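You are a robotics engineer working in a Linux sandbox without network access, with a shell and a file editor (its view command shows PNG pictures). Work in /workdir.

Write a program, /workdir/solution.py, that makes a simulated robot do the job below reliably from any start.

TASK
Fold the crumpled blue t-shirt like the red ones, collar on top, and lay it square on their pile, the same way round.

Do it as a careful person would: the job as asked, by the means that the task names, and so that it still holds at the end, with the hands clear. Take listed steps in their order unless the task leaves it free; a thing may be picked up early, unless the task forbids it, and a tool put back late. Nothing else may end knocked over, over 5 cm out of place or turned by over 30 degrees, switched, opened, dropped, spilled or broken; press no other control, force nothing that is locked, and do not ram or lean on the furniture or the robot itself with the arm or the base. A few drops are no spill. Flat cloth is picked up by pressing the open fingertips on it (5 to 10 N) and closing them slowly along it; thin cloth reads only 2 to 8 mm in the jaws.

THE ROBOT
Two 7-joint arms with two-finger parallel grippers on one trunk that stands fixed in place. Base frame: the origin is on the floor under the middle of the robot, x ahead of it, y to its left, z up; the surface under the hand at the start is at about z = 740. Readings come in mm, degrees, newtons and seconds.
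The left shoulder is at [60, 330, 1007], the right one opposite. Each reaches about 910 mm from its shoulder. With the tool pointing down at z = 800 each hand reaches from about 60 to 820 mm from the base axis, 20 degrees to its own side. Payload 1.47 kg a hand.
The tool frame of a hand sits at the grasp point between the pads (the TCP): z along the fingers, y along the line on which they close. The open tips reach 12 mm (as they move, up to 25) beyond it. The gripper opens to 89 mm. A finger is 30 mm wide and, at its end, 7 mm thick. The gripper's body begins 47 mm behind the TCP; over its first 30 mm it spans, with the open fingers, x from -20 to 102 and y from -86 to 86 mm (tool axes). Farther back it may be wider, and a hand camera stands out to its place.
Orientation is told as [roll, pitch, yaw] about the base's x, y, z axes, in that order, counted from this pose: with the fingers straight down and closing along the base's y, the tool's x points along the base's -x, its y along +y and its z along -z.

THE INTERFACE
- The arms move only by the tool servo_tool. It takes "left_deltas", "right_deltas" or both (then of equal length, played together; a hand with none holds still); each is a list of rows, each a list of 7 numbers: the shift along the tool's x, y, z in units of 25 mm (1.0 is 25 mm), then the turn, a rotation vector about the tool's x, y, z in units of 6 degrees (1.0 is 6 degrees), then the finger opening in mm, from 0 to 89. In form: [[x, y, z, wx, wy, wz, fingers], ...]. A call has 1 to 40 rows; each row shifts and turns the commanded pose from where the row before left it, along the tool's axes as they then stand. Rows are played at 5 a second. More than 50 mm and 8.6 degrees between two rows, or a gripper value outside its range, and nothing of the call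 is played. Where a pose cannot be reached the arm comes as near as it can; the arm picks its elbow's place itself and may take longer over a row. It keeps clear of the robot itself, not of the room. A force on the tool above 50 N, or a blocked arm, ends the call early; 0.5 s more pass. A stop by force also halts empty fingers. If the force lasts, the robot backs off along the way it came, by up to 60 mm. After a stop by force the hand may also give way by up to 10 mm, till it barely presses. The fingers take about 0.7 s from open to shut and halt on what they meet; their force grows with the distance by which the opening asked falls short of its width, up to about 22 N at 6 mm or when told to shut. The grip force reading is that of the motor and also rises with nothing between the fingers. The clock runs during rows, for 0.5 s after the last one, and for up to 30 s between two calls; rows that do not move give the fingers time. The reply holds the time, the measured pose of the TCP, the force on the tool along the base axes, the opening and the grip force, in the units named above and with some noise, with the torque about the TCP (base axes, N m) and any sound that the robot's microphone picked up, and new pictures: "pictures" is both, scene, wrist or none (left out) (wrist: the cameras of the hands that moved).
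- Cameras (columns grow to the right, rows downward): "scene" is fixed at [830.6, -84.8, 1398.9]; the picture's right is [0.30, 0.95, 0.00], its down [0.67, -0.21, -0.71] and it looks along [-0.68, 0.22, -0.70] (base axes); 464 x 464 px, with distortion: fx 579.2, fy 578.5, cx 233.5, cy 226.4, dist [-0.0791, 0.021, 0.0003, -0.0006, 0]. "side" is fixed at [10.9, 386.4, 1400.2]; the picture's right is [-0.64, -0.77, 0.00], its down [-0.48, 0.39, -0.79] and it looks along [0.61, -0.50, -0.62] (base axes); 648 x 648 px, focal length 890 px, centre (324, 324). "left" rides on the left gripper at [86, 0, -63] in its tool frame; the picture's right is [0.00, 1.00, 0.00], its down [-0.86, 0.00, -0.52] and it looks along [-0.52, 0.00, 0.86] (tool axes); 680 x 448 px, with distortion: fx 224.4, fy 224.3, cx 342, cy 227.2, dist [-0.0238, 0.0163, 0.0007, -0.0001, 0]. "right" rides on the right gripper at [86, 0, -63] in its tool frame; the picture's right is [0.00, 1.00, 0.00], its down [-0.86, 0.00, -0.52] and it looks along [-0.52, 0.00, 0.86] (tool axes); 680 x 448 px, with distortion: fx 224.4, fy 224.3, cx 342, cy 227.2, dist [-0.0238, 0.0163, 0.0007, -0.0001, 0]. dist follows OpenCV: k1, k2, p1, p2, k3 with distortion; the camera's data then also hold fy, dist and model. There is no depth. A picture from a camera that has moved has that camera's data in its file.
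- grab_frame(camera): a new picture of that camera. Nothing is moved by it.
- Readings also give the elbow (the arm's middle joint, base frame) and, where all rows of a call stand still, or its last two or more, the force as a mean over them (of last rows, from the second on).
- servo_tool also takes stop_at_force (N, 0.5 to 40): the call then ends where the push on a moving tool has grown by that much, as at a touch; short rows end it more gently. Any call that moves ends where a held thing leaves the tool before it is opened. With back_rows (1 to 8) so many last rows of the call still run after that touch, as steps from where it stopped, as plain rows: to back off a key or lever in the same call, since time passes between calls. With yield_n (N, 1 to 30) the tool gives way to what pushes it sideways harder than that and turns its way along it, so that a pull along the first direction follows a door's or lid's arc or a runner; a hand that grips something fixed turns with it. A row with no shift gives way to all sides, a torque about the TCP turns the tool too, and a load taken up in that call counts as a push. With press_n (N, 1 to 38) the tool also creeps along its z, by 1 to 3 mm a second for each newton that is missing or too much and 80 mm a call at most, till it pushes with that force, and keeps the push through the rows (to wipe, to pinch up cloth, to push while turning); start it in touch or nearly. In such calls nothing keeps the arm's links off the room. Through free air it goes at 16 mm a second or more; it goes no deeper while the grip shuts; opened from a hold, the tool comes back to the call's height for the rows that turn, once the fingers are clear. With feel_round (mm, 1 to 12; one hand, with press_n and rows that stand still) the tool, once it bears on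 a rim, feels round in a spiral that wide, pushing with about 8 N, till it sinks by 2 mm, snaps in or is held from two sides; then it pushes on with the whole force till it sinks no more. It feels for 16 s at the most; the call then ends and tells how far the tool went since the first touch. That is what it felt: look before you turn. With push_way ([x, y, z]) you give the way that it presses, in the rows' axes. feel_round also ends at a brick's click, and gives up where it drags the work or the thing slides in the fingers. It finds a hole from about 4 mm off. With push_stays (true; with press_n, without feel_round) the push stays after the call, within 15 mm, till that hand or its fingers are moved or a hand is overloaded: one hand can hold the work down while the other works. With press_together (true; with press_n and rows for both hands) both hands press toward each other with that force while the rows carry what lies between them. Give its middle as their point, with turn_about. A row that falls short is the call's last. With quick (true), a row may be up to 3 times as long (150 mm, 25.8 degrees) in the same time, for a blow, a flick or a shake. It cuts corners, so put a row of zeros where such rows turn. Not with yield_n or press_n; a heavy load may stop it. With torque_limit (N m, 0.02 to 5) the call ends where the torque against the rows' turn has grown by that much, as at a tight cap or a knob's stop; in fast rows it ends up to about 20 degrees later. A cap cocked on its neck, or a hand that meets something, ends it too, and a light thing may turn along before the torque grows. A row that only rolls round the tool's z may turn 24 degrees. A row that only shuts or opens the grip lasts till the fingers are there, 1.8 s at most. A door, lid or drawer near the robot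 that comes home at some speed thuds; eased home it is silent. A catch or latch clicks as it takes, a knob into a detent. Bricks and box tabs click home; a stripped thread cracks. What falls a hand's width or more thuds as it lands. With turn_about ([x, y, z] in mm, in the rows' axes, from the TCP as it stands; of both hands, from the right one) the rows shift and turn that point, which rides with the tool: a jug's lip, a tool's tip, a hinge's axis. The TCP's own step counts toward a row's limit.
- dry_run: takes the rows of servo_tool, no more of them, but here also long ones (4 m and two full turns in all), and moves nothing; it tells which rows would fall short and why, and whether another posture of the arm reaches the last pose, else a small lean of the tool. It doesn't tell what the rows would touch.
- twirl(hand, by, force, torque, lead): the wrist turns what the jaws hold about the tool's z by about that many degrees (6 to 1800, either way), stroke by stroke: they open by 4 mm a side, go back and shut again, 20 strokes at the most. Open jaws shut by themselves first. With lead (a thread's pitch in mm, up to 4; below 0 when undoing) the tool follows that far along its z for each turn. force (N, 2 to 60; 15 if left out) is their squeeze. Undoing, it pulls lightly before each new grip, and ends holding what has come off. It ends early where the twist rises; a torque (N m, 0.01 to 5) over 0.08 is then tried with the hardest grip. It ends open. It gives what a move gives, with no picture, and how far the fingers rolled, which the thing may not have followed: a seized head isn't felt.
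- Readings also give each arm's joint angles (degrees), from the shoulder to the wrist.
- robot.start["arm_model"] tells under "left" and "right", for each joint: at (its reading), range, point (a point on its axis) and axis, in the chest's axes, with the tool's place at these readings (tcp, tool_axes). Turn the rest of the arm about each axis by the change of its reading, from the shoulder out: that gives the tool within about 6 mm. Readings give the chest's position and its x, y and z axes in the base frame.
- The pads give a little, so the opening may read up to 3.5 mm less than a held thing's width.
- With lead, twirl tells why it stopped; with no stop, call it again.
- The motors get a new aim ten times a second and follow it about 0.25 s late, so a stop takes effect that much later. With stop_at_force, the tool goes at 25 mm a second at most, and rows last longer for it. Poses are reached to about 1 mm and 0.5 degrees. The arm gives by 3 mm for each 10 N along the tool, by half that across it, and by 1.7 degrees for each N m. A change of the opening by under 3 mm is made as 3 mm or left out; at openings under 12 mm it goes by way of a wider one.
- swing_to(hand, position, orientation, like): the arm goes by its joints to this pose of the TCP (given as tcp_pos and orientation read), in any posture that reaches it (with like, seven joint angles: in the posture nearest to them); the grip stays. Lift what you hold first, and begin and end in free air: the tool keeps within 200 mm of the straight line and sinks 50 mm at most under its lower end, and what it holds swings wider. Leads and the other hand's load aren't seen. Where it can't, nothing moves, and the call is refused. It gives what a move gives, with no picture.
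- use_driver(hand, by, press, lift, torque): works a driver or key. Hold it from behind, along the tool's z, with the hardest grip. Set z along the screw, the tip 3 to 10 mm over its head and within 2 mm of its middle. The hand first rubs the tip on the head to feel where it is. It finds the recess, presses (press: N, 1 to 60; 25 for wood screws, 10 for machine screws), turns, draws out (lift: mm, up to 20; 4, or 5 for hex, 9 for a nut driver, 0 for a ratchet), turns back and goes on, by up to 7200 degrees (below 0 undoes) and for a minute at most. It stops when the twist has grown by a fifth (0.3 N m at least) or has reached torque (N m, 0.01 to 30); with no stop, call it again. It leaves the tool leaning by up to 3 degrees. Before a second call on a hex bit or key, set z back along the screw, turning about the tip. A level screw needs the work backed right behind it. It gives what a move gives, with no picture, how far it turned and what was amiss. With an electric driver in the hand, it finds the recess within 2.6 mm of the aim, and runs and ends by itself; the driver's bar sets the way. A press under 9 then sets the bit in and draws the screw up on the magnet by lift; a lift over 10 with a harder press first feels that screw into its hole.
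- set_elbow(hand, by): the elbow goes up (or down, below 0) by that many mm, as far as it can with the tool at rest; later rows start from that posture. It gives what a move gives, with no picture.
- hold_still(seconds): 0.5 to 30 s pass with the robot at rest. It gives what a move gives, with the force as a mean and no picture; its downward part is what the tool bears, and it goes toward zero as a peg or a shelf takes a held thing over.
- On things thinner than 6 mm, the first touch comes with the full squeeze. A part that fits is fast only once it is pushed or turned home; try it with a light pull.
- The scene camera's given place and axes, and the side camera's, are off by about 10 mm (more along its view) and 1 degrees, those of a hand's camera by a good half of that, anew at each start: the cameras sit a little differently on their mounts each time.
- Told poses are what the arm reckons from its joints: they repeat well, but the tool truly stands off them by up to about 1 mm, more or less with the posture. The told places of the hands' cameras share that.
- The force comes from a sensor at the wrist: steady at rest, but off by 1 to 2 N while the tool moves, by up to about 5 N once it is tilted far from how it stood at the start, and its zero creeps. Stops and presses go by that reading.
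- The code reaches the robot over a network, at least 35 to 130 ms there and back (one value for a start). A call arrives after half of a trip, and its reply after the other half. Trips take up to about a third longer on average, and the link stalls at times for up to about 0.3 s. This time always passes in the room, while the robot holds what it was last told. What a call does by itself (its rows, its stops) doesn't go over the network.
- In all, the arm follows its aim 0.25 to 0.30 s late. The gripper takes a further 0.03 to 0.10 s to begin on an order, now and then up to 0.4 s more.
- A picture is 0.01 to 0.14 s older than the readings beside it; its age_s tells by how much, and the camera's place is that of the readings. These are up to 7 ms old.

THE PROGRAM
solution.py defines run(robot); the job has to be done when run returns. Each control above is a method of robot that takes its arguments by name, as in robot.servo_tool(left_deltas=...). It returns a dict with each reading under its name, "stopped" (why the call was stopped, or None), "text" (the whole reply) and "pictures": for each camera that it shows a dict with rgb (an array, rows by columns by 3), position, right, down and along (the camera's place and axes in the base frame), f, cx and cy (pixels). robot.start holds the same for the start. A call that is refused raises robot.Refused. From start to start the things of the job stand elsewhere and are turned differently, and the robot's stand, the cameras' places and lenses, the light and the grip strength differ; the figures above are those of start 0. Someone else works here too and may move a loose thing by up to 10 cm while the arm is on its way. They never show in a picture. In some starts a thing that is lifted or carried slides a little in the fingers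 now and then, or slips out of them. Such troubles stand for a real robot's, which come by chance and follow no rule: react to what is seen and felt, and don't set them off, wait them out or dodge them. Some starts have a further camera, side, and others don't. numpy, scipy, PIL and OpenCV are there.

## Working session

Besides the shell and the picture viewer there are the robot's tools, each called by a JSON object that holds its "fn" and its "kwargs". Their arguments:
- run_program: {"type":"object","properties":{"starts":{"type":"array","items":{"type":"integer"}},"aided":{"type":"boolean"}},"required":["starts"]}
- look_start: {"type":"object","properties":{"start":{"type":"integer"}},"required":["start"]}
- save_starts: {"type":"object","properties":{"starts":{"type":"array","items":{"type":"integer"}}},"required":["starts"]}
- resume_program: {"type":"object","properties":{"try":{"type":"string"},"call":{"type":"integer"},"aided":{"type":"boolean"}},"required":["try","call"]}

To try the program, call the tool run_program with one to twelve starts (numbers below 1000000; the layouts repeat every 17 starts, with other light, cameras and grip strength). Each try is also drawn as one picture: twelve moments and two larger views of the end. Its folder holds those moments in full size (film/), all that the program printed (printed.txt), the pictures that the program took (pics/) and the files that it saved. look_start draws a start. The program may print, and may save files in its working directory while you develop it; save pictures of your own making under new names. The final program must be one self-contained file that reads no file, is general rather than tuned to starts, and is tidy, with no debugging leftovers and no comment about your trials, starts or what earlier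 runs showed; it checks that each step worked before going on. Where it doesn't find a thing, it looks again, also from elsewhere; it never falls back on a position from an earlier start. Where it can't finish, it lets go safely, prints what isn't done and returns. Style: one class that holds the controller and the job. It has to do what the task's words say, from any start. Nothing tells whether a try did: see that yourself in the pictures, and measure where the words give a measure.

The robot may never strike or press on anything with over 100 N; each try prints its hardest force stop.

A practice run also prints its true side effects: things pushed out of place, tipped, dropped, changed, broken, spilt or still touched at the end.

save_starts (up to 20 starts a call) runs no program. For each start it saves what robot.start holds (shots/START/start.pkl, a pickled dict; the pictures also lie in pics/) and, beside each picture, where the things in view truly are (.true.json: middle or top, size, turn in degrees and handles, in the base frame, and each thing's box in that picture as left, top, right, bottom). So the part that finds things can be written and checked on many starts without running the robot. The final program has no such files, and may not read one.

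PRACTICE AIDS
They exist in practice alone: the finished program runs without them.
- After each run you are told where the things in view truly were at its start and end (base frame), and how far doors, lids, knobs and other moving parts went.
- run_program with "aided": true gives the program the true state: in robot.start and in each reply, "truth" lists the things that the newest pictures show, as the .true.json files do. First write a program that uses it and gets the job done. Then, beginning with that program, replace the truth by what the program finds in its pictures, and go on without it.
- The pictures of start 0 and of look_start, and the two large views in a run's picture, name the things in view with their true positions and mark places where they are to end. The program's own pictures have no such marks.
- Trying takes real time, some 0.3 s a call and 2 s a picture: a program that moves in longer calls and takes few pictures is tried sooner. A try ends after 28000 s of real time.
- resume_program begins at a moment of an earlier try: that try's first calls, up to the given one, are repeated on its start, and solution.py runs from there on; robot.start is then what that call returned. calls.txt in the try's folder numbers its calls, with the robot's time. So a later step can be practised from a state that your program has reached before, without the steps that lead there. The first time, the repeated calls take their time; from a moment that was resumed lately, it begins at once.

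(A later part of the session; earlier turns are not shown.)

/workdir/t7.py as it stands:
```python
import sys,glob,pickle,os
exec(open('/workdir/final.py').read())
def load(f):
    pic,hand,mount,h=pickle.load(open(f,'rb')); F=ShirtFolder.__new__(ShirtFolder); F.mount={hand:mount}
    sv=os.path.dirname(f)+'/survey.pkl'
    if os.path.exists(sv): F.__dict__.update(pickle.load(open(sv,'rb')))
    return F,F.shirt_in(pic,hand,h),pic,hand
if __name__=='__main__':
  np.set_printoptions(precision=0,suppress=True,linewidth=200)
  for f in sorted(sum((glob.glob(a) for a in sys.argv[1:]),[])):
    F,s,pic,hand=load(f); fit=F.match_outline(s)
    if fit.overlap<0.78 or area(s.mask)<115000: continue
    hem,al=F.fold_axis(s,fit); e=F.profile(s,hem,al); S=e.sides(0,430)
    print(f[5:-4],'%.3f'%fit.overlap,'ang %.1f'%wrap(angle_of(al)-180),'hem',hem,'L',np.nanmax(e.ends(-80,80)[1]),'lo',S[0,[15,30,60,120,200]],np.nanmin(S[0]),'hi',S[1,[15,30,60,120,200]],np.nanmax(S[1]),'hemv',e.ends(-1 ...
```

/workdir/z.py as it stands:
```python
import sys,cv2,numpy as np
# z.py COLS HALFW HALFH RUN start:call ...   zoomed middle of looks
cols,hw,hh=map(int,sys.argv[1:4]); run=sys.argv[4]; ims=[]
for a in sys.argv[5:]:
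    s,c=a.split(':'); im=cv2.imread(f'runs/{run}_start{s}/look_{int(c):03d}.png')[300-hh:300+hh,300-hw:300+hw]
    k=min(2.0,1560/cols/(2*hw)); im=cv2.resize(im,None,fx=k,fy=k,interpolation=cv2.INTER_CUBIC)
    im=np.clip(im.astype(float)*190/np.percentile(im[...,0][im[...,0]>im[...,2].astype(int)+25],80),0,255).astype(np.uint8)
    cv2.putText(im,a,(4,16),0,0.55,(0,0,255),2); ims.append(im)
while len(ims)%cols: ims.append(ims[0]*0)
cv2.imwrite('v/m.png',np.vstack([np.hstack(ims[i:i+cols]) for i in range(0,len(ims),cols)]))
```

View /workdir/v/m1.png

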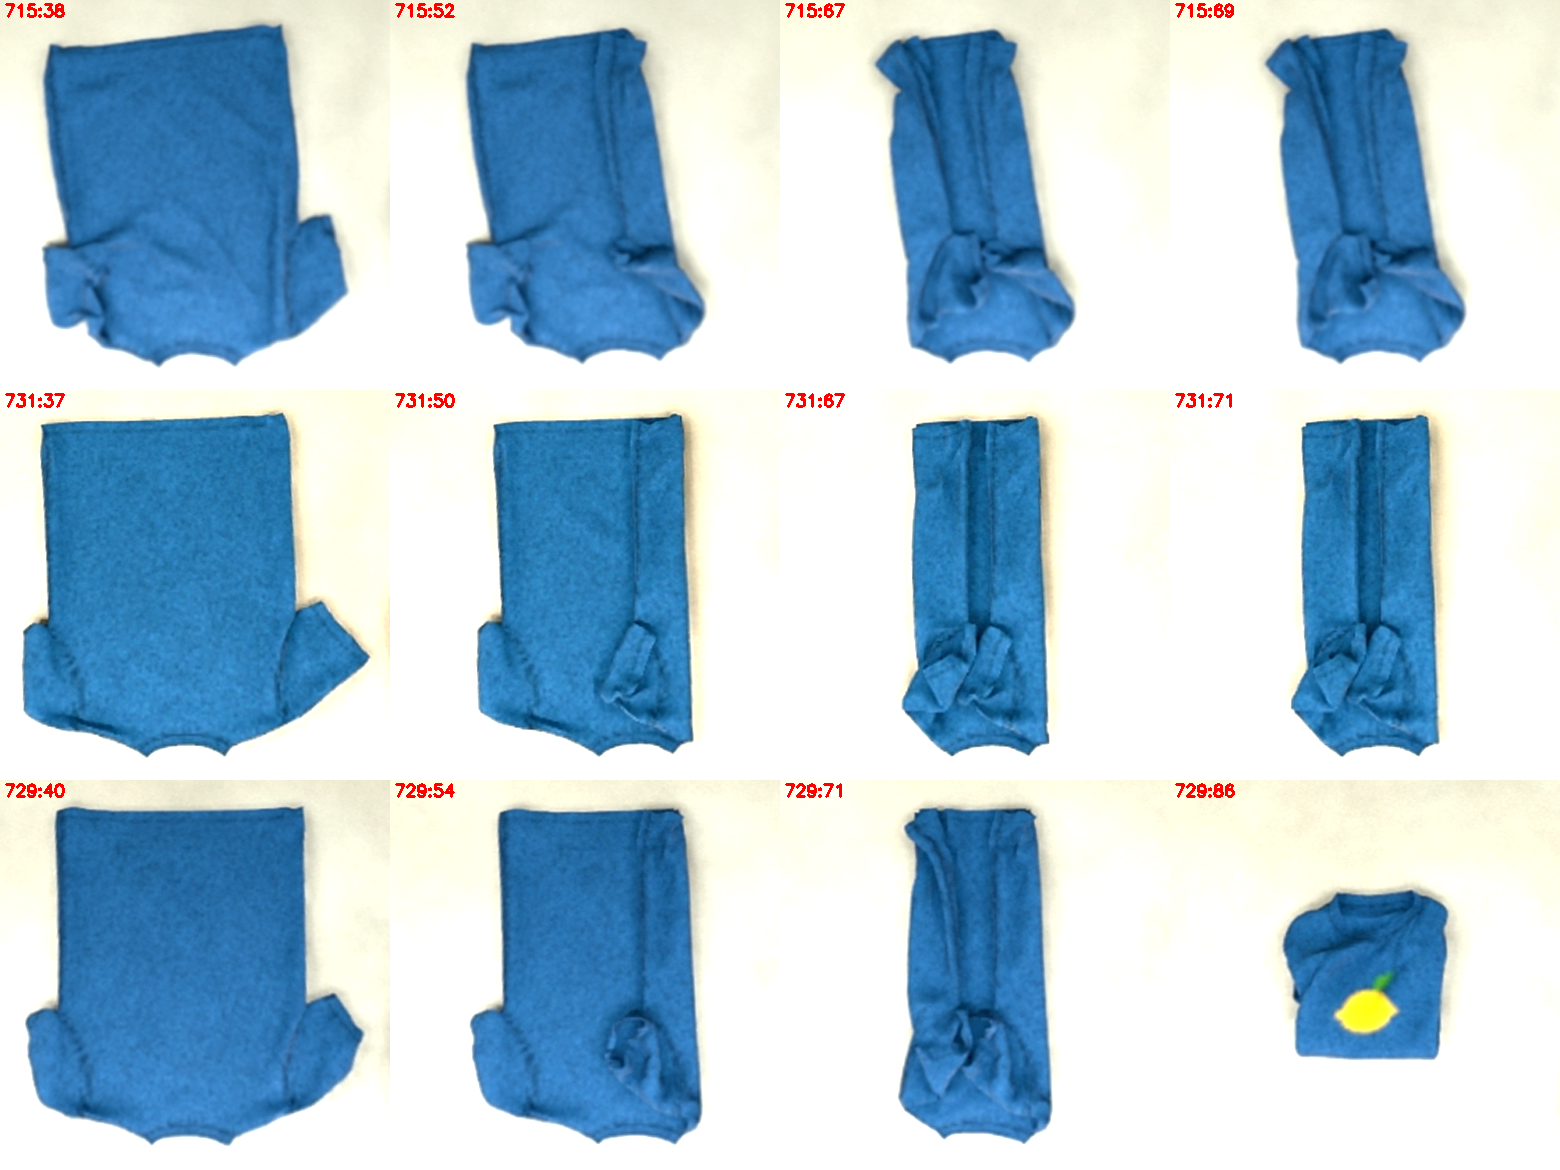

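View /workdir/v/m2.png

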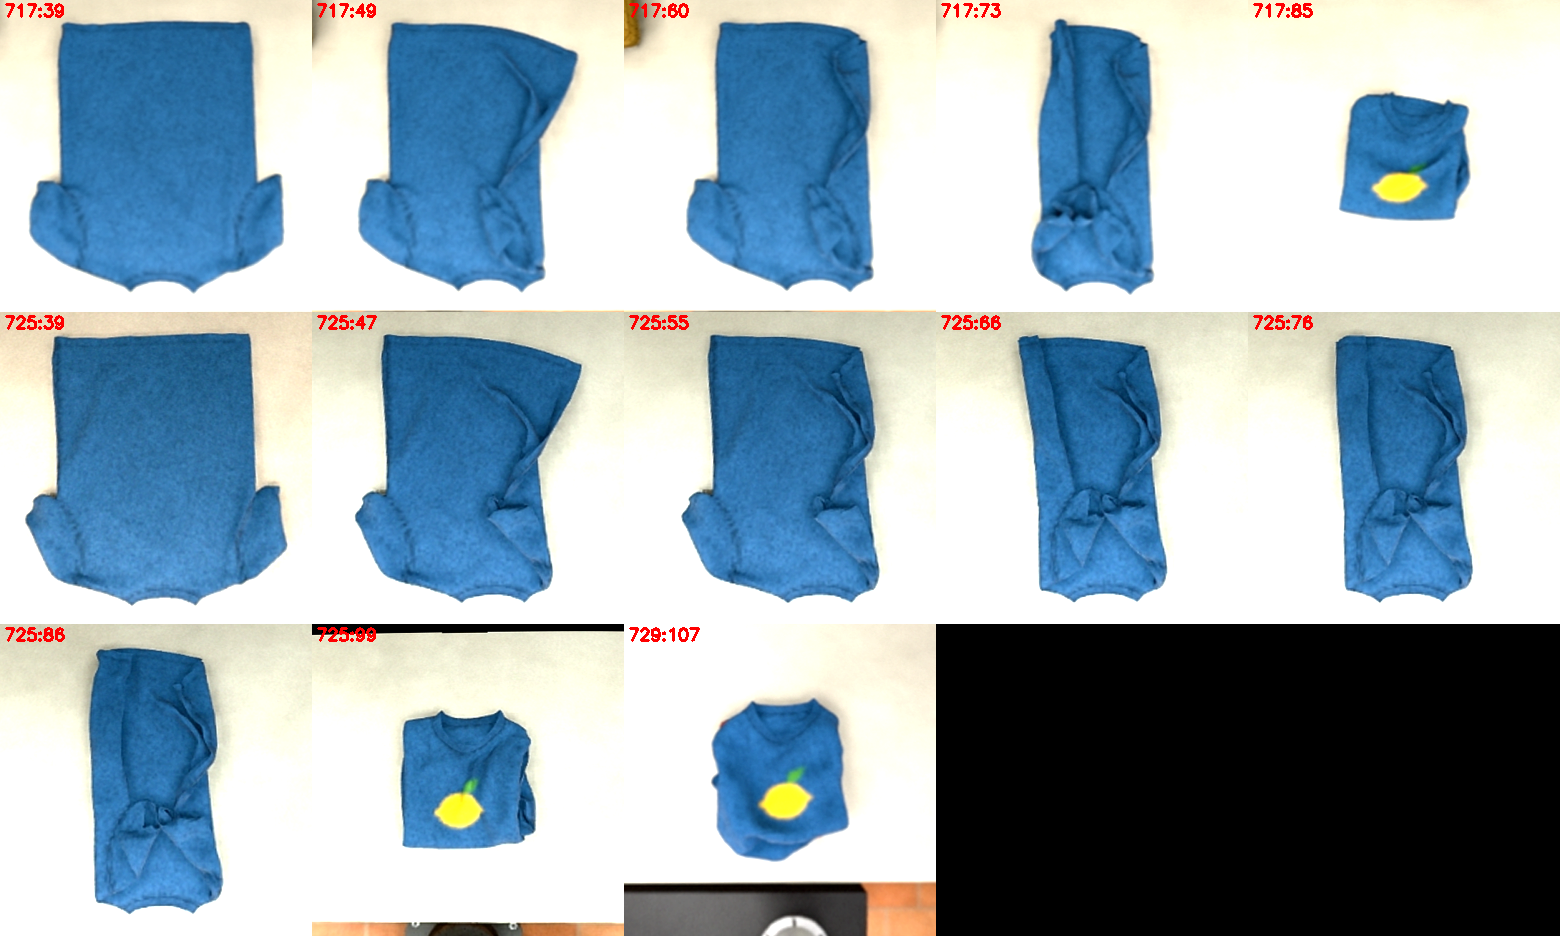

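```bash
cd /workdir && awk '/>> fold_sides/{p=1} p' runs/021_start731/log.txt | grep -v '  J' | cut -c1-230 | head -64
```

```text
>> fold_sides [] 
  = match_outline (overlap=0.945 hem=735,108 along=-0.998,-0.0669)
  = fold_axis [733,113 -0.996,-0.0925]
>> pinch [r:(edge=434,-155 out=0.0925,-0.996 end=409,106) l:(edge=726,-52.3 out=0.0925,-0.996 end=715,69.2)] 
38 t=112.6 re=1198 n6 l 721,-53,846 o-4,16,155 F0,-0,0 w48.0| r 440,-146,844 o-3,16,-175 F0,0,-1 w48.0| 
  = find_edge 433,-154
  = find_edge 726,-48.3
39 t=115.6 re=1217 n7 l 719,-49,768 o-4,16,155 F1,0,3 w48.0| r 440,-145,768 o-4,16,-175 F-0,0,2 w48.0| 
40 t=116.5 re=1225 n1 l 719,-49,768 o-4,16,155 F1,0,3 w48.0| r 440,-145,768 o-4,16,-175 F-0,0,3 w48.0| 
41 t=117.4 re=1232 n1 l 719,-49,768 o-4,16,155 F1,0,3 w48.0| r 440,-145,768 o-4,16,-175 F-0,-0,3 w48.0| 
42 t=118.2 re=1239 n1 l 719,-50,768 o-4,16,155 F1,0,4 w48.0| r 440,-145,768 o-4,16,-175 F-0,0,2 w48.0| 
43 t=125.7 re=1341 n8 l 730,-27,769 o-4,16,155 F-0,0,6 w2.8| r 438,-119,769 o-4,16,-175 F0,1,3 w4.0| 
44 t=128.6 re=1419 n10 l 708,82,779 o26,29,162 F-0,0,0 w2.8| r 398,95,789 o-28,33,177 F0,-0,-1 w3.6| 
45 t=130.3 re=1459 n4 l 691,115,852 o26,29,162 F-0,0,0 w25.6| 
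46 t=132.4 re=1508 n7 l 400,508,1023 o0,0,180 F-0,-0,1 w88.8| 
47 t=134.6 re=1560 n8 r 401,119,778 o37,15,-170 F0,-0,1 w3.6| 
48 t=136.9 re=1587 n4 r 384,152,848 o37,15,-170 F0,0,-0 w25.6| 
49 t=139.7 re=1591 n6 l 463,94,1187 o-0,14,180 F0,-0,0 w88.8| r 400,-279,1025 o0,0,-180 F0,-0,-1 w88.8| 
  = print_in (centre=366,-291 angle=-83.4 area=3.42e+03)
  = shirt 50 (centre=523,142 face_up=False whole=True) area 102788.0
   TRUTH [[729, 265, 752], [731, 76, 754], [379, 99, 757], [390, 251, 741], [317, 83, 743]] 0.7 768.0 [[365, 285, 751], [323, 11, 749], [738, 27, 747], [730, 264, 742]]
  = match_outline (overlap=0.711 hem=736,118 along=-1,-0.0267)
  = lies_ready False
>> pinch [l:(edge=446,287 out=-0.0925,0.996 end=461,120) r:(edge=697,267 out=-0.0925,0.996 end=706,166)] 
51 t=142.8 re=1598 n5 l 400,456,1026 o-0,-0,-180 F0,-0,0 w88.8| r 400,-283,1025 o0,0,-180 F0,-0,-1 w88.8| 
53 t=148.0 re=1608 n8 l 453,287,844 o4,16,-174 F0,0,0 w48.4| r 676,257,842 o5,52,-142 F0,-0,-0 w48.0| 
  = find_edge 446,287
  = find_edge 696,269
54 t=150.1 re=1625 n7 l 454,289,768 o4,16,-174 F0,0,2 w48.4| r 675,259,767 o5,52,-143 F0,-0,2 w48.0| 
55 t=151.0 re=1639 n1 l 453,288,768 o4,16,-174 F-0,0,3 w48.4| r 675,259,767 o4,52,-143 F-1,-1,3 w48.0| 
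56 t=151.8 re=1654 n1 l 453,288,768 o4,16,-174 F-1,1,4 w48.4| r 675,259,767 o4,52,-143 F-0,-1,3 w48.0| 
57 t=159.3 re=1788 n8 l 456,263,770 o4,16,-174 F0,1,6 w4.0| r 689,238,768 o5,52,-142 F-0,-0,4 w4.0| 
58 t=162.7 re=1868 n8 l 449,130,795 o30,28,-167 F0,0,0 w4.0| r 690,152,777 o-12,56,-151 F-0,0,0 w4.0| 
59 t=164.4 re=1900 n4 r 654,118,835 o-12,56,-151 F0,0,-0 w26.0| 
60 t=167.5 re=1971 n7 r 400,-331,1025 o-0,0,-180 F0,-0,-0 w88.8| 
61 t=169.9 re=2033 n8 l 456,106,785 o-34,15,-180 F-0,0,0 w3.6| 
62 t=171.3 re=2057 n4 l 443,72,858 o-34,15,-180 F-0,0,0 w25.6| 
63 t=174.6 re=2069 n5 l 399,458,1025 o0,0,-180 F0,-1,0 w88.8| r 400,-281,1025 o0,0,180 F0,-0,0 w88.8| 
66 t=186.4 re=2088 n5 l 464,95,1187 o-0,14,-180 F0,-0,0 w88.4| r 400,-281,1024 o-0,0,180 F0,-0,0 w88.8| 
  = print_in (centre=367,-291 angle=-81.6 area=3.48e+03)
  = shirt 67 (centre=523,101 face_up=False whole=True) area 69444.0
   TRUTH [[735, 116, 757], [731, 76, 754], [379, 99, 757], [414, 165, 772], [318, 84, 742]] 0.49 775.0 [[328, 161, 750], [323, 11, 749], [738, 27, 746], [730, 186, 742]]
  = match_outline (overlap=0.487 hem=332,183 along=0.888,-0.46)
  = lies_ready False
  = strip_frame [735,103 -1,-0.00921]
68 t=189.5 re=2093 n5 l 401,457,1026 o0,0,-180 F0,0,0 w88.8| r 400,-282,1024 o0,-0,180 F-0,-0,-0 w88.8| 
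70 t=193.7 re=2100 n5 l 454,88,1188 o0,14,180 F0,-0,0 w88.4| r 401,-281,1024 o0,-0,180 F0,-0,0 w88.8| 
  = print_in (centre=366,-291 angle=-83.6 area=3.42e+03)
  = shirt 71 (centre=522,101 face_up=False whole=True) area 69916.0
   TRUTH [[735, 116, 757], [731, 76, 754], [379, 99, 757], [414, 165, 772], [318, 84, 742]] 0.49 775.0 [[328, 161, 750], [323, 11, 749], [738, 27, 746], [730, 186, 742]]
  = match_outline (overlap=0.488 hem=332,184 along=0.887,-0.461)
  = next_lay [fold l:(edge=695,22.9 out=0.0256,-1) r:(edge=380,12.8 out=0.0256,-1)]
  = match_outline (overlap=0.488 hem=332,184 along=0.887,-0.461)
  = lies_ready False
>> lay_by_edge [] 
>> pinch [l:(edge=695,22.9 out=0.0256,-1) r:(edge=380,12.8 out=0.0256,-1)] 
72 t=196.8 re=2106 n5 l 400,458,1025 o-0,-0,180 F0,-0,0 w88.4| r 400,-282,1024 o0,-0,180 F0,0,-0 w88.8| 
74 t=201.6 re=2116 n7 l 700,22,846 o-7,4,-179 F0,-0,0 w48.4| r 387,12,846 o-8,16,-180 F0,-0,-0 w48.0| 
  = find_edge 695,24.8
  = find_edge 380,13.8
75 t=204.5 re=2151 n7 l 698,24,768 o-7,4,-179 F1,0,2 w48.4| r 387,13,770 o-7,16,-179 F0,-0,-0 w48.0| 
76 t=205.4 re=2167 n1 l 698,24,767 o-7,4,-179 F0,0,4 w48.8| r 387,13,770 o-7,16,-179 F-0,-0,2 w48.0| 
77 t=206.3 re=2185 n1 l 698,24,767 o-7,4,-179 F0,0,4 w48.8| r 387,13,770 o-7,16,-179 F-0,-1,5 w48.4| 
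78 t=209.5 re=2266 n8 l 697,48,769 o-7,4,-179 F-1,0,6 w4.0| r 386,39,770 o-8,16,-179 F-0,1,5 w3.6| 
```

```bash
cd /workdir && awk '/= shirt 54/{p=1} p' runs/021_start729/log.txt | grep -v '  J' | cut -c1-330 | head -75
```

```text
  = shirt 54 (centre=516,130 face_up=False whole=True) area 103792.0
   TRUTH [[732, 240, 748], [725, 53, 760], [414, 91, 757], [411, 260, 741], [311, 73, 742]] 0.71 785.0 [[360, 267, 751], [316, 6, 743], [732, 20, 753], [732, 250, 742]]
  = match_outline (overlap=0.721 hem=730,101 along=-1,0.00472)
  = lies_ready False
>> pinch [l:(edge=445,288 out=-0.0479,0.999 end=454,105) r:(edge=695,252 out=-0.0479,0.999 end=700,150)] 
55 t=140.9 re=1566 n5 l 400,456,1024 o-0,-0,-180 F0,0,-0 w88.9| r 399,-284,1024 o0,0,180 F0,0,-0 w88.5| 
57 t=145.1 re=1574 n8 l 452,287,844 o4,16,-177 F-0,0,0 w48.0| r 676,246,846 o4,44,-145 F-1,1,-2 w48.4| 
  = find_edge 445,288
  = find_edge 695,254
58 t=147.2 re=1595 n7 l 452,289,768 o4,16,-177 F0,0,2 w48.0| r 677,247,768 o4,44,-146 F-0,2,-1 w48.4| 
59 t=148.1 re=1612 n1 l 452,289,768 o4,16,-177 F1,0,2 w48.0| r 677,247,768 o4,44,-146 F-1,1,1 w48.4| 
60 t=148.9 re=1625 n1 l 451,289,768 o4,16,-177 F-0,-0,4 w48.0| r 677,247,768 o4,44,-146 F-1,0,1 w48.4| 
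61 t=152.1 re=1685 n8 l 454,263,770 o4,16,-177 F0,-1,5 w2.3| r 690,225,769 o5,44,-145 F-0,1,2 w2.7| 
62 t=156.0 re=1753 n9 l 441,114,796 o29,29,-169 F0,0,0 w2.3| r 685,138,780 o-15,50,-155 F-0,1,-2 w2.7| 
63 t=157.6 re=1783 n4 r 653,103,842 o-15,50,-154 F-0,2,-2 w25.7| 
64 t=159.6 re=1821 n7 r 399,-332,1024 o-0,1,-180 F-1,1,0 w88.9| 
65 t=161.6 re=1865 n8 l 446,98,792 o-16,20,-180 F0,-0,-0 w2.3|  !!left hand out of reach, approached as far as the arm can: row 6 (row 6: joint 1, 6 at its end (1 is at the shoulder); short by 3.0 mm and 4.0 degrees)
66 t=162.9 re=1892 n4 l 440,96,812 o-16,20,180 F0,-0,0 w26.5|  !!left hand out of reach, approached as far as the arm can: row 3 (row 3: joint 1, 6 at its end (1 is at the shoulder); short by 20.0 mm and 0.0 degrees)
67 t=164.8 re=1906 n5 l 400,457,1025 o0,0,180 F0,-1,0 w88.9| r 400,-283,1024 o0,-0,180 F0,-0,-0 w88.9| 
70 t=175.3 re=1925 n5 l 452,88,1187 o0,14,180 F0,0,0 w88.9| r 400,-283,1024 o-0,-0,180 F0,0,-0 w88.9| 
  = print_in (centre=316,-287 angle=-86.5 area=3.47e+03)
  = shirt 71 (centre=515,89.6 face_up=False whole=True) area 70936.0
   TRUTH [[715, 168, 758], [726, 52, 760], [415, 94, 756], [421, 145, 779], [313, 77, 742]] 0.5 784.0 [[346, 182, 745], [316, 7, 743], [732, 19, 753], [729, 166, 750]]
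  = match_outline (overlap=0.495 hem=324,170 along=0.893,-0.451)
  = lies_ready False
  = strip_frame [728,91.9 -1,-0.00737]
>> pinch [l:(edge=328,171 out=-1,-0.00737) r:(edge=309,9.8 out=-1,-0.00737) 55] 
72 t=178.4 re=1933 n5 l 401,456,1026 o-0,0,180 F0,0,0 w88.9| r 401,-284,1024 o0,0,-180 F0,0,-0 w88.9| 
74 t=182.4 re=1941 n7 l 337,169,844 o3,-4,-90 F0,0,0 w55.0| r 319,12,842 o-3,-4,90 F0,0,-1 w55.0| 
  = find_edge 333,171
  = find_edge 307,9.79
75 t=184.5 re=1969 n7 l 343,168,767 o3,-4,-90 F-0,0,4 w55.4| r 317,12,766 o-3,-4,90 F0,1,1 w55.0| 
76 t=185.3 re=1985 n1 l 343,167,767 o3,-4,-90 F-0,1,4 w55.4| r 317,12,766 o-3,-4,90 F0,0,2 w55.0| 
77 t=186.2 re=2001 n1 l 343,167,767 o3,-4,-90 F-0,1,4 w55.4| r 317,12,765 o-3,-4,90 F0,0,2 w55.0| 
78 t=193.4 re=2175 n9 l 371,166,770 o3,-4,-90 F-2,-0,9 w3.1| r 344,12,769 o-4,-4,90 F1,-0,5 w3.5| 
79 t=197.5 re=2268 n16 l 543,175,834 o-0,-8,-90 F0,-1,0 w2.7| r 555,9,834 o0,-8,90 F-0,1,-1 w3.5| 
  = hem_end 650,72.3
80 t=199.3 re=2306 n5 l 662,156,783 o-0,-8,-90 F0,-2,1 w2.7| r 674,-13,784 o0,-8,90 F-0,2,0 w3.5| 
81 t=201.3 re=2337 n6 l 722,151,853 o0,-8,-90 F0,0,0 w29.6| r 731,-19,854 o-6,-10,91 F-0,1,-1 w29.6| 
  = fold_in_half [471,88.9 0.996,-0.0922]
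>> lay_on_pile [0.996,-0.0922] 
82 t=204.5 re=2345 n6 l 402,457,1023 o0,-0,-180 F-0,0,0 w88.5| r 400,-284,1024 o-0,-0,180 F-0,0,-0 w88.9| 
85 t=213.3 re=2360 n5 l 520,78,1190 o-0,14,-180 F0,-1,0 w88.5| r 400,-283,1025 o0,-0,180 F0,0,-0 w88.9| 
  = print_in (centre=317,-288 angle=-85.2 area=3.52e+03)
  = shirt 86 (centre=596,73.2 face_up=True whole=True) area 39032.0
   TRUTH [[669, 147, 751], [676, 35, 750], [592, 85, 747], [577, 135, 765], [707, 64, 746]] 0.28 794.0 [[501, 161, 753], [495, -16, 753], [687, -30, 751], [677, 166, 752]]
  = package (middle=598,78 along=1,-3.1e-17 length=212 width=208 fault=-2)
87 t=215.3 re=2365 n5 l 400,458,1023 o1,0,180 F-0,-0,0 w88.5| r 400,-283,1025 o0,0,180 F0,0,-0 w88.9| 
89 t=217.4 re=2369 n3 l 400,457,1024 o-0,-0,-180 F0,0,0 w88.5| r 323,-295,1188 o-0,14,-180 F0,0,-1 w88.9| 
  = print_in (centre=321,-295 angle=-84.1 area=3.45e+03)
  = pile_in (centre=379,-295 angle=1.64e-14 length=214 width=178)
>> pinch [l:(edge=628,183 out=3.1e-17,1) r:(edge=628,-24 out=-3.1e-17,-1)] w:66
91 t=219.7 re=2376 n7 l 629,179,851 o20,0,-180 F0,1,1 w65.5| r 628,-22,850 o-20,-0,180 F1,-0,1 w65.9| 
  = find_edge 628,180
  = find_edge 628,-26
92 t=221.8 re=2396 n7 l 628,175,772 o20,0,180 F0,0,0 w65.5| r 626,-20,772 o-20,-0,-180 F-1,1,0 w65.9| 
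93 t=222.6 re=2411 n1 l 627,176,772 o20,0,180 F0,-0,1 w65.5| r 626,-20,772 o-20,-0,-180 F-1,1,1 w65.9| 
94 t=223.4 re=2426 n1 l 627,176,772 o20,0,180 F-0,-0,2 w65.5| r 626,-21,771 o-20,-0,180 F-1,-0,3 w65.9| 
95 t=224.3 re=2440 n1 l 627,177,771 o20,0,180 F-1,1,3 w65.9| r 626,-21,771 o-20,-0,180 F-1,-0,3 w66.3| 
96 t=225.1 re=2453 n1 l 628,177,770 o20,0,180 F-2,2,4 w65.9| r 626,-21,770 o-20,-0,180 F-1,-1,3 w66.3| 
97 t=226.0 re=2467 n1 l 628,177,770 o20,0,180 F-2,1,4 w65.9| r 626,-21,770 o-20,-0,180 F-1,-1,3 w66.3| 
98 t=226.8 re=2480 n1 l 628,177,770 o20,0,180 F-2,1,4 w65.9| r 626,-22,770 o-20,-0,180 F-2,-1,4 w66.7| 
99 t=229.6 re=2554 n10 l 630,145,769 o20,0,-180 F-0,3,10 w6.2| r 628,12,769 o-20,0,-180 F-0,-1,10 w8.2| 
100 t=232.5 re=2633 n10 l 518,153,1033 o30,8,-178 F0,0,0 w5.9| r 517,2,1032 o-30,8,178 F-0,1,-2 w6.6| 
101 t=235.3 re=2718 n11 l 244,-222,1034 o31,13,-176 F0,-0,0 w5.9| r 244,-372,1031 o-31,14,176 F-0,1,-2 w6.6| 
  = print_in None
  = print_in None
102 t=238.9 re=2828 n10 l 408,-221,822 o30,8,-178 F-0,0,0 w5.9| r 408,-372,821 o-30,7,178 F-1,1,-1 w7.0| 
103 t=240.7 re=2858 n5 l 409,-166,882 o30,8,-178 F0,0,0 w24.2| r 408,-427,880 o-30,7,178 F-0,1,-1 w24.2| 
104 t=243.2 re=2862 n7 l 400,458,1025 o0,0,180 F-0,0,0 w88.9| r 400,-282,1024 o0,0,180 F-0,0,-0 w88.9| 
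106 t=246.5 re=2867 n3 l 401,458,1025 o0,0,-180 F0,0,0 w88.9| r 324,-296,1187 o0,14,180 F-0,1,-1 w88.9| 
  = shirt 107 (centre=376,-303 face_up=True whole=True) area 44776.0
   TRUTH [[311, -332, 783], [459, -334, 786], [365, -305, 786], [358, -224, 797], [493, -312, 784]] 0.32 832.0 [[245, -238, 791], [291, -410, 795], [478, -395, 787], [458, -211, 782]]
  = package (middle=374,-303 along=0.997,0.0753 length=255 width=210 fault=40.8)
  = lies_on_pile False
```

```bash
cd /workdir && python3 z.py 7 170 240 021 722:73 723:76 734:63 736:70 740:84 742:85 745:67 722:84 723:87 734:75 736:81 740:94 742:96 745:83 722:100 723:104 734:106 736:103 740:113 742:110 745:100; python3 t9.py 021; python3 t16.py 021
```

```text
722 table [183. 217.] pile [186. 218.] a-1 fill 0.91 mid [18. -4.] | out R [-94.  -2.   2.   2.] L [-94. -14. -12.  -6.] near [-26. -23. -30.] far [ 7.  2. -3.  0. -6.] | seen [ 9. -1.] -0.0
723 table [182. 207.] pile [198. 211.] a2 fill 0.92 mid [5. 4.] | out R [-8. -6. -0. -4.] L [-20.   4.   6.  12.] near [-16. -15. -20.] far [ -8.  -4. -15. -10. -18.] | seen [3. 2.] -0.0
734 table [208. 236.] pile [192. 219.] a1 fill 0.89 mid [-14. -44.] | out R [44. 38. 34. 32.] L [-44. -52. -44. -48.] near [10.  5. -0.] far [ -30.  -32.  -23.  -38. -229.] | seen [ -1. -46.] 0.0
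736 table [182. 219.] pile [188. 216.] a-1 fill 0.93 mid [15.  9.] | out R [-94. -12. -14.  -8.] L [-94.   4.   4.   6.] near [-24. -21. -26.] far [ 4.  8.  3.  8. -1.] | seen [1. 2.] 1.2
740 table [192. 232.] pile [190. 226.] a2 fill 0.88 mid [ 1. 12.] | out R [-12. -14. -16. -28.] L [ 6.  6. 10.  8.] near [-15.  -5.  -4.] far [-52.  -2. -12. -22. -18.] | seen [0. 1.] 0.0
742 table [194. 212.] pile [192. 216.] a-1 fill 0.90 mid [1. 0.] | out R [ -2.  -2. -10. -10.] L [-8. -4. -8. -6.] near [-10.  -7. -16.] far [-14.  -7. -15.  -8. -14.] | seen [-2. -0.] 1.2
745 table [179. 222.] pile [184. 226.] a-0 fill 0.89 mid [6. 1.] | out R [-4. -6. -4. -4.] L [-10.  -8.  -8.  -2.] near [-10.  -9. -14.] far [ -6.   4. -13. -10. -20.] | seen [ 2. -0.] 0.0
715 hem [790.  82.] ang 8.7
    38 R [158. 161. 156. 152. 189. 173.] L [145. 152. 157. 152. 188. 134.] collar -11 []
    52 R [ 73.  70.  77.  77.  80. 104.] L [145. 152. 157. 152. 188. 132.] collar -8 [('r', 269, 187, 18), ('l', 21, 160, 42)]
    67 R [ 74.  72.  77.  77.  78. 104.] L [ 95.  77.  94.  98.  99. 108.] collar -8 [('l', 269, -184, -21), ('r', 27, -152, -58)]
717 hem [ 797. -225.] ang 2.0
    39 R [153. 156. 155. 154. 195. 176.] L [146. 154. 154. 155. 209. 170.] collar 0 []
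    49 R [ 39. 132. 129.  84.  83.  84.] L [144. 152. 152. 155. 207. 168.] collar -1 [('r', 270, 196, 8)]
    60 R [59. 88. 91. 82. 83. 86.] L [144. 152. 154. 155. 207. 168.] collar -1 [('r', 59, 148, 45)]
    73 R [57. 88. 91. 82. 83. 84.] L [ 64.  64.  80.  89.  88. 105.] collar -1 [('l', 283, -206, -12), ('r', 21, -148, -57)]
722 hem [761. 146.] ang 1.8
    39 R [158. 159. 158. 159. 199. 188.] L [155. 157. 158. 161. 194. 177.] collar 2 []
    52 R [76. 77. 80. 82. 85. 88.] L [155. 157. 157. 159. 192. 171.] collar 4 [('r', 269, 199, 6), ('l', 21, 159, 44)]
    63 R [64. 69. 74. 80. 85. 88.] L [117. 149. 111.  95.  92.  97.] collar 5 [('l', 269, -191, -25)]
    73 R [64. 69. 74. 80. 85. 88.] L [91. 96. 99. 95. 92. 97.] collar 5 [('l', 38, -151, -51)]
723 hem [800. 254.] ang 2.4
    46 R [156. 159. 156. 154. 204. 186.] L [157. 152. 155. 159. 213. 173.] collar -3 []
    58 R [80. 83. 84. 82. 82. 85.] L [157. 152. 153. 157. 211. 172.] collar -1 [('r', 270, 203, 3), ('l', 21, 157, 48)]
    67 R [78. 83. 82. 82. 82. 85.] L [117. 151. 107.  97.  97. 104.] collar -2 [('l', 269, -214, -12)]
    76 R [78. 83. 84. 82. 82. 85.] L [ 77.  80.  95.  97.  97. 104.] collar -2 [('l', 36, -154, -55)]
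725 hem [857.  17.] ang 2.7
    39 R [159. 157. 158. 156. 194. 178.] L [155. 158. 158. 158. 208. 178.] collar 1 []
    47 R [ 37. 139. 130.  80.  85.  92.] L [159. 162. 162. 162. 210. 180.] collar -2 [('r', 269, 194, 11)]
    55 R [37. 85. 96. 81. 85. 92.] L [159. 162. 160. 160. 210. 180.] collar -2 [('r', 58, 155, 44)]
    66 R [31. 85. 98. 83. 87. 96.] L [121. 116. 110. 105. 102. 106.] collar -2 [('l', 279, -215, 2)]
    76 R [37. 85. 98. 83. 87. 96.] L [103. 104. 106. 103. 102. 106.] collar -2 [('l', 24, -120, -49)]
    86 R [40. 85. 98. 83. 87. 96.] L [ 85.  92. 102. 101. 102. 106.] collar -2 [('l', 24, -103, -49)]
729 hem [724.  97.] ang 2.7
    40 R [161. 160. 156. 155. 222. 174.] L [156. 156. 157. 161. 204. 183.] collar -3 []
    54 R [78. 82. 82. 82. 84. 84.] L [156. 156. 157. 159. 202. 173.] collar 1 [('r', 293, 223, -17), ('l', 22, 161, 41)]
    71 R [79. 82. 84. 82. 84. 82.] L [ 84.  72.  83.  91.  94. 105.] collar 2 [('l', 269, -203, -20), ('r', 21, -155, -53)]
731 hem [733. 113.] ang 5.3
    37 R [161. 164. 159. 156. 221. 182.] L [151. 155. 157. 161. 204. 191.] collar -4 []
    50 R [87. 85. 81. 75. 70. 66.] L [153. 157. 159. 163. 202. 186.] collar -9 [('r', 322, 239, -22), ('l', 22, 164, 42)]
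    67 R [87. 85. 81. 75. 70. 66.] L [ 73.  76.  83.  90.  94. 109.] collar -8 [('l', 269, -199, -32), ('r', 21, -156, -55)]
734 hem [ 803. -236.] ang 0.4
    36 R [153. 157. 156. 156. 211. 185.] L [158. 156. 155. 153. 218. 177.] collar -2 []
    45 R [ 91.  91.  96. 106. 193. 157.] L [156. 156. 155. 153. 216. 175.] collar -1 [('r', 40, 157, 47)]
    52 R [89. 91. 96. 96. 89. 82.] L [158. 156. 155. 153. 216. 177.] collar -3 [('r', 301, 196, -4)]
    63 R [89. 91. 96. 98. 89. 82.] L [76. 78. 81. 91. 92. 97.] collar -5 [('l', 298, -217, -1), ('r', 22, -157, -51)]
736 hem [729. 136.] ang 1.4
    41 R [157. 160. 156. 156. 196. 190.] L [152. 155. 157. 159. 211. 174.] collar 3 []
    54 R [83. 82. 80. 80. 82. 84.] L [152. 153. 157. 159. 211. 172.] collar 3 [('r', 283, 193, 13), ('l', 21, 162, 43)]
    70 R [85. 82. 80. 82. 82. 82.] L [ 74.  75.  77.  89.  91. 101.] collar 0 [('l', 269, -211, -17), ('r', 40, -152, -56)]
740 hem [787. 221.] ang 1.5
    51 R [149. 155. 156. 152. 168. 190.] L [158. 157. 155. 155. 179. 185.] collar -1 []
    62 R [75. 91. 86. 84. 82. 84.] L [158. 155. 155. 153. 179. 181.] collar -3 [('r', 334, 182, 25), ('l', 22, 153, 53)]
    73 R [93. 92. 86. 84. 82. 82.] L [ 90.  95. 109. 135. 185. 144.] collar -4 [('l', 39, -159, -53)]
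    84 R [91. 90. 86. 84. 82. 82.] L [ 92.  97. 101.  93.  95.  93.] collar -6 [('l', 320, -200, -32)]
742 hem [851.  19.] ang 3.2
    39 R [157. 158. 159. 159. 201. 187.] L [156. 155. 157. 161. 205. 181.] collar 0 []
    46 R [ 87.  91. 105. 118. 185. 157.] L [157. 157. 159. 163. 205. 170.] collar -2 [('r', 40, 159, 45)]
    62 R [61. 67. 75. 82. 81. 81.] L [161. 159. 161. 161. 203. 166.] collar 1 [('r', 315, 195, 2), ('l', 21, 90, 45)]
    71 R [63. 69. 77. 84. 83. 81.] L [ 89.  93. 104. 139. 197. 144.] collar 1 [('l', 39, -160, -50)]
    85 R [65. 73. 81. 86. 81. 77.] L [79. 68. 80. 89. 90. 94.] collar -3 [('l', 270, -196, -23), ('r', 27, -89, -54)]
745 hem [804.   2.] ang -1.3
    37 R [151. 152. 155. 157. 214. 178.] L [166. 157. 156. 156. 209. 158.] collar -2 []
    51 R [87. 88. 87. 89. 92. 95.] L [163. 155. 154. 152. 203. 146.] collar 5 [('r', 293, 214, -6), ('l', 21, 152, 52)]
    67 R [87. 86. 87. 89. 90. 93.] L [74. 73. 82. 84. 83. 92.] collar 2 [('l', 288, -208, 4), ('r', 28, -162, -48)]
```

View /workdir/v/m.png

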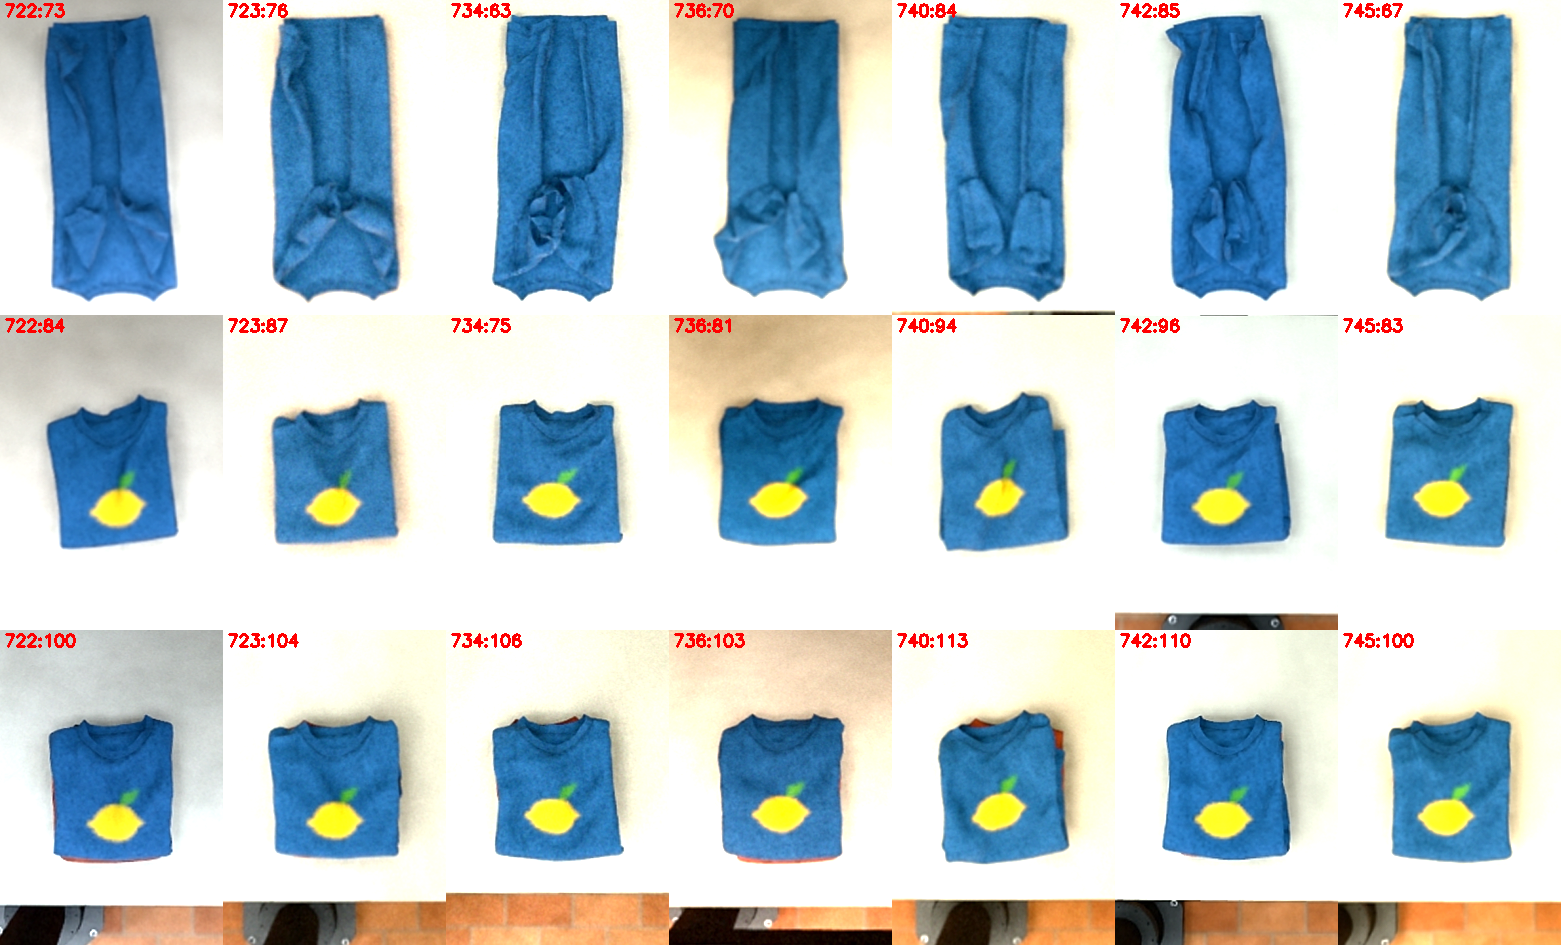

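```bash
cd /workdir && ls runs/021_start722 | grep -v -E '^(c[0-9]|look_)' ; cat t9.py; cat t7.py | head -20; for s in 722 723 736 740 742 745; do echo $s; grep -E 'pile_in|TRUTH' runs/021_start$s/log.txt | tail -3 | cut -c1-220; done
```

```text
calls.txt
film
film.png
log.txt
pics
printed.txt
solution.py
survey.pkl
# t9.py RUN [starts] : package before the carry and on the pile
import sys,glob,re
from t7 import *
PILES=[(425,-295),(525,-344),(375,-345),(525,-700),(425,-395),(425,-245),(425,-345),(475,-394),(475,-245),(525,-145),(425,-295),(575,-394),(475,-394),(425,-245),(525,-444),(375,-295),(375,-395)]
np.set_printoptions(precision=0,suppress=True,linewidth=200)
for d in sorted(glob.glob(f'runs/{sys.argv[1]}_start*'),key=lambda d:int(d.split('start')[1])):
    k=int(d.split('start')[1])
    if len(sys.argv)>2 and str(k) not in sys.argv[2:]: continue
    fs=sorted(glob.glob(d+'/look_*.pkl')); F,s,pic,hand=load(fs[-1]); P=np.array(PILES[k%17],float)
    if np.linalg.norm(s.centre-P)>120: continue
    al=way(1); s=F.shirt_in(pic,hand,58); e=F.profile(s,P-114.5*al,al); S=e.sides(-40,260); E=e.ends(-130,130)
    c,sz,a=cv2.minAreaRect(GRID[s.mask].astype(np.float32))
    s0=load(fs[-2])[0].shirt_in(*load(fs[-2])[2:],20); c0,sz0,_=cv2.minAreaRect(GRID[s0.mask].astype(np.float32))
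    print(k,'table',np.sort(sz0),'pile',np.sort(sz),'a%.0f fill %.2f'%(wrap(a-1,90),area(s.mask)/np.prod(sz)),'mid',c-P,'| out R',-S[0,[60,120,180,230]]-94.5,'L',S[1,[60,120,180,230]]-94.5,'near',-E[0,[70,130,190]],'far',E[1,[60,85,130,175,200]]-229,'| seen',F.pile.centre-P,'%.1f'%F.pile.angle)
import sys,glob,pickle,os
exec(open('/workdir/final.py').read())
def load(f):
    pic,hand,mount,h=pickle.load(open(f,'rb')); F=ShirtFolder.__new__(ShirtFolder); F.mount={hand:mount}
    sv=os.path.dirname(f)+'/survey.pkl'
    if os.path.exists(sv): F.__dict__.update(pickle.load(open(sv,'rb')))
    return F,F.shirt_in(pic,hand,h),pic,hand
if __name__=='__main__':
  np.set_printoptions(precision=0,suppress=True,linewidth=200)
  for f in sorted(sum((glob.glob(a) for a in sys.argv[1:]),[])):
    F,s,pic,hand=load(f); fit=F.match_outline(s)
    if fit.overlap<0.78 or area(s.mask)<115000: continue
    hem,al=F.fold_axis(s,fit); e=F.profile(s,hem,al); S=e.sides(0,430)
    print(f[5:-4],'%.3f'%fit.overlap,'ang %.1f'%wrap(angle_of(al)-180),'hem',hem,'L',np.nanmax(e.ends(-80,80)[1]),'lo',S[0,[15,30,60,120,200]],np.nanmin(S[0]),'hi',S[1,[15,30,60,120,200]],np.nanmax(S[1]),'hemv',e.ends(-135,135)[0,[0,60,135,210,270]])
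722
   TRUTH [[671, 169, 752], [694, 138, 752], [617, 69, 763], [611, 211, 749], [712, 150, 747]] 0.26 777.0 [[503, 226, 761], [520, 50, 746], [722, 65, 758], [693, 248, 748]]
  = pile_in (centre=483,-245 angle=1.69e-14 length=214 width=176)
   TRUTH [[539, -229, 793], [559, -263, 791], [476, -330, 803], [487, -191, 795], [583, -255, 783]] 0.26 822.0 [[386, -161, 804], [383, -337, 795], [584, -340, 795], [567, -151, 790]]
723
   TRUTH [[656, 264, 745], [689, 223, 752], [598, 174, 766], [565, 283, 755], [702, 244, 753]] 0.25 780.0 [[501, 331, 749], [512, 145, 764], [713, 165, 768], [693, 331, 755]]
  = pile_in (centre=528,-142 angle=-6.22e-15 length=216 width=176)
   TRUTH [[577, -107, 787], [607, -185, 790], [511, -220, 810], [490, -94, 805], [623, -144, 784]] 0.27 826.0 [[429, -50, 790], [426, -236, 803], [631, -225, 809], [616, -44, 801]]
736
   TRUTH [[678, 141, 755], [673, 119, 749], [657, 87, 749], [590, 171, 761], [722, 113, 742]] 0.27 781.0 [[514, 218, 750], [510, 37, 759], [713, 29, 756], [712, 208, 750]]
  = pile_in (centre=429,-244 angle=1.78e-15 length=214 width=176)
   TRUTH [[509, -217, 794], [496, -249, 790], [483, -280, 790], [412, -194, 802], [545, -243, 775]] 0.27 825.0 [[341, -148, 789], [335, -331, 799], [545, -326, 795], [529, -148, 772]]
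740
   TRUTH [[653, 258, 749], [668, 188, 753], [619, 188, 752], [575, 236, 745], [700, 252, 742]] 0.28 781.0 [[484, 321, 762], [505, 136, 749], [711, 169, 757], [691, 322, 758]]
  = pile_in (centre=525,-143 angle=-4.44e-16 length=214 width=178)
   TRUTH [[579, -105, 788], [592, -187, 798], [542, -179, 791], [500, -140, 787], [623, -122, 783]] 0.28 825.0 [[411, -51, 799], [436, -239, 789], [631, -205, 799], [611, -49, 790]]
742
   TRUTH [[665, 25, 754], [668, -19, 750], [593, -11, 745], [594, 67, 754], [699, 9, 742]] 0.27 779.0 [[498, 102, 764], [508, -91, 757], [702, -70, 752], [692, 100, 751]]
  = pile_in (centre=576,-394 angle=6.66e-16 length=216 width=178)
   TRUTH [[652, -377, 795], [644, -429, 792], [567, -411, 787], [577, -344, 795], [680, -394, 783]] 0.27 822.0 [[485, -296, 800], [483, -490, 797], [678, -478, 793], [670, -302, 793]]
745
   TRUTH [[669, -3, 754], [667, -60, 749], [622, -8, 758], [615, -28, 745], [701, -11, 743]] 0.27 781.0 [[494, -93, 759], [704, -106, 756], [704, 70, 751], [502, 88, 758]]
  = pile_in (centre=527,-443 angle=8.88e-16 length=214 width=176)
   TRUTH [[594, -433, 794], [597, -493, 790], [546, -444, 801], [538, -461, 786], [629, -441, 783]] 0.27 822.0 [[425, -356, 793], [426, -540, 799], [631, -538, 789], [618, -352, 790]]
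```

```bash
cd /workdir && ls shots | tr '\n' ' '; ls shots/8 shots/8/pics | head -20; python3 - <<'E'
import json,glob
for k in (8,5,9,11,14,0,15):
    fs=glob.glob(f'shots/{k}/**/*scene*.true.json',recursive=True)
    if not fs: continue
    d=json.load(open(fs[0]))
    L=d if isinstance(d,list) else d.get('things',d)
    for t in L:
        if 'red' in t['name'] or 'pile' in t['name']: print(k,json.dumps(t)[:600])
E
```

```text
0 1 10 11 12 13 14 15 16 2 3 4 5 6 7 8 9 shots/8:
pics
start.pkl

shots/8/pics:
000_left.json
000_left.png
000_left.true.json
000_right.json
000_right.png
000_right.true.json
000_scene.json
000_scene.png
000_scene.true.json
000_side.json
000_side.png
000_side.true.json
8 {"name": "folded red t-shirt", "centre": [475.0, -245.0, 771.0], "size": [189.0, 229.0, 21.0], "yaw": -89.0, "tilt": 0, "foot_top_z": [761.0, 782.0], "box": [-9, 298, 68, 449]}
8 {"name": "folded red t-shirt", "centre": [485.0, -241.0, 750.0], "size": [189.0, 229.0, 21.0], "yaw": -91.0, "tilt": 0, "foot_top_z": [738.0, 762.0], "box": [-9, 311, 75, 462]}
5 {"name": "folded red t-shirt", "centre": [425.0, -245.0, 771.0], "size": [189.0, 229.0, 21.0], "yaw": -89.0, "tilt": 0, "foot_top_z": [761.0, 782.0], "box": [-1, 153, 147, 267]}
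5 {"name": "folded red t-shirt", "centre": [435.0, -241.0, 750.0], "size": [189.0, 229.0, 21.0], "yaw": -91.0, "tilt": 0, "foot_top_z": [738.0, 762.0], "box": [2, 210, 147, 279]}
9 {"name": "folded red t-shirt", "centre": [525.0, -145.0, 771.0], "size": [189.0, 229.0, 21.0], "yaw": -89.0, "tilt": 0, "foot_top_z": [761.0, 782.0], "box": [-10, 194, 117, 301]}
9 {"name": "folded red t-shirt", "centre": [535.0, -141.0, 750.0], "size": [189.0, 229.0, 21.0], "yaw": -91.0, "tilt": 0, "foot_top_z": [738.0, 762.0], "box": [-10, 242, 118, 315]}
11 {"name": "folded red t-shirt", "centre": [575.0, -394.0, 771.0], "size": [189.0, 229.0, 21.0], "yaw": -89.0, "tilt": 0, "foot_top_z": [761.0, 782.0], "box": [-10, 259, 13, 304]}
11 {"name": "folded red t-shirt", "centre": [585.0, -390.0, 750.0], "size": [189.0, 229.0, 21.0], "yaw": -91.0, "tilt": 0, "foot_top_z": [738.0, 762.0], "box": [-10, 275, 19, 327]}
14 {"name": "folded red t-shirt", "centre": [525.0, -444.0, 771.0], "size": [189.0, 229.0, 21.0], "yaw": -89.0, "tilt": 0, "foot_top_z": [761.0, 782.0], "box": [-10, 256, 37, 320]}
14 {"name": "folded red t-shirt", "centre": [535.0, -440.0, 750.0], "size": [189.0, 229.0, 21.0], "yaw": -91.0, "tilt": 0, "foot_top_z": [738.0, 762.0], "box": [-10, 282, 41, 338]}
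0 {"name": "folded red t-shirt", "centre": [425.0, -295.0, 771.0], "size": [189.0, 229.0, 21.0], "yaw": -89.0, "tilt": 0, "foot_top_z": [761.0, 782.0], "box": [-10, 318, 33, 467]}
0 {"name": "folded red t-shirt", "centre": [435.0, -290.0, 750.0], "size": [189.0, 229.0, 21.0], "yaw": -91.0, "tilt": 0, "foot_top_z": [738.0, 762.0], "box": [10, 331, 41, 468]}
15 {"name": "folded red t-shirt", "centre": [375.0, -295.0, 771.0], "size": [189.0, 229.0, 21.0], "yaw": -89.0, "tilt": 0, "foot_top_z": [761.0, 782.0], "box": [-10, 302, 31, 449]}
15 {"name": "folded red t-shirt", "centre": [385.0, -291.0, 750.0], "size": [189.0, 229.0, 21.0], "yaw": -91.0, "tilt": 0, "foot_top_z": [738.0, 762.0], "box": [-9, 315, 42, 468]}
```

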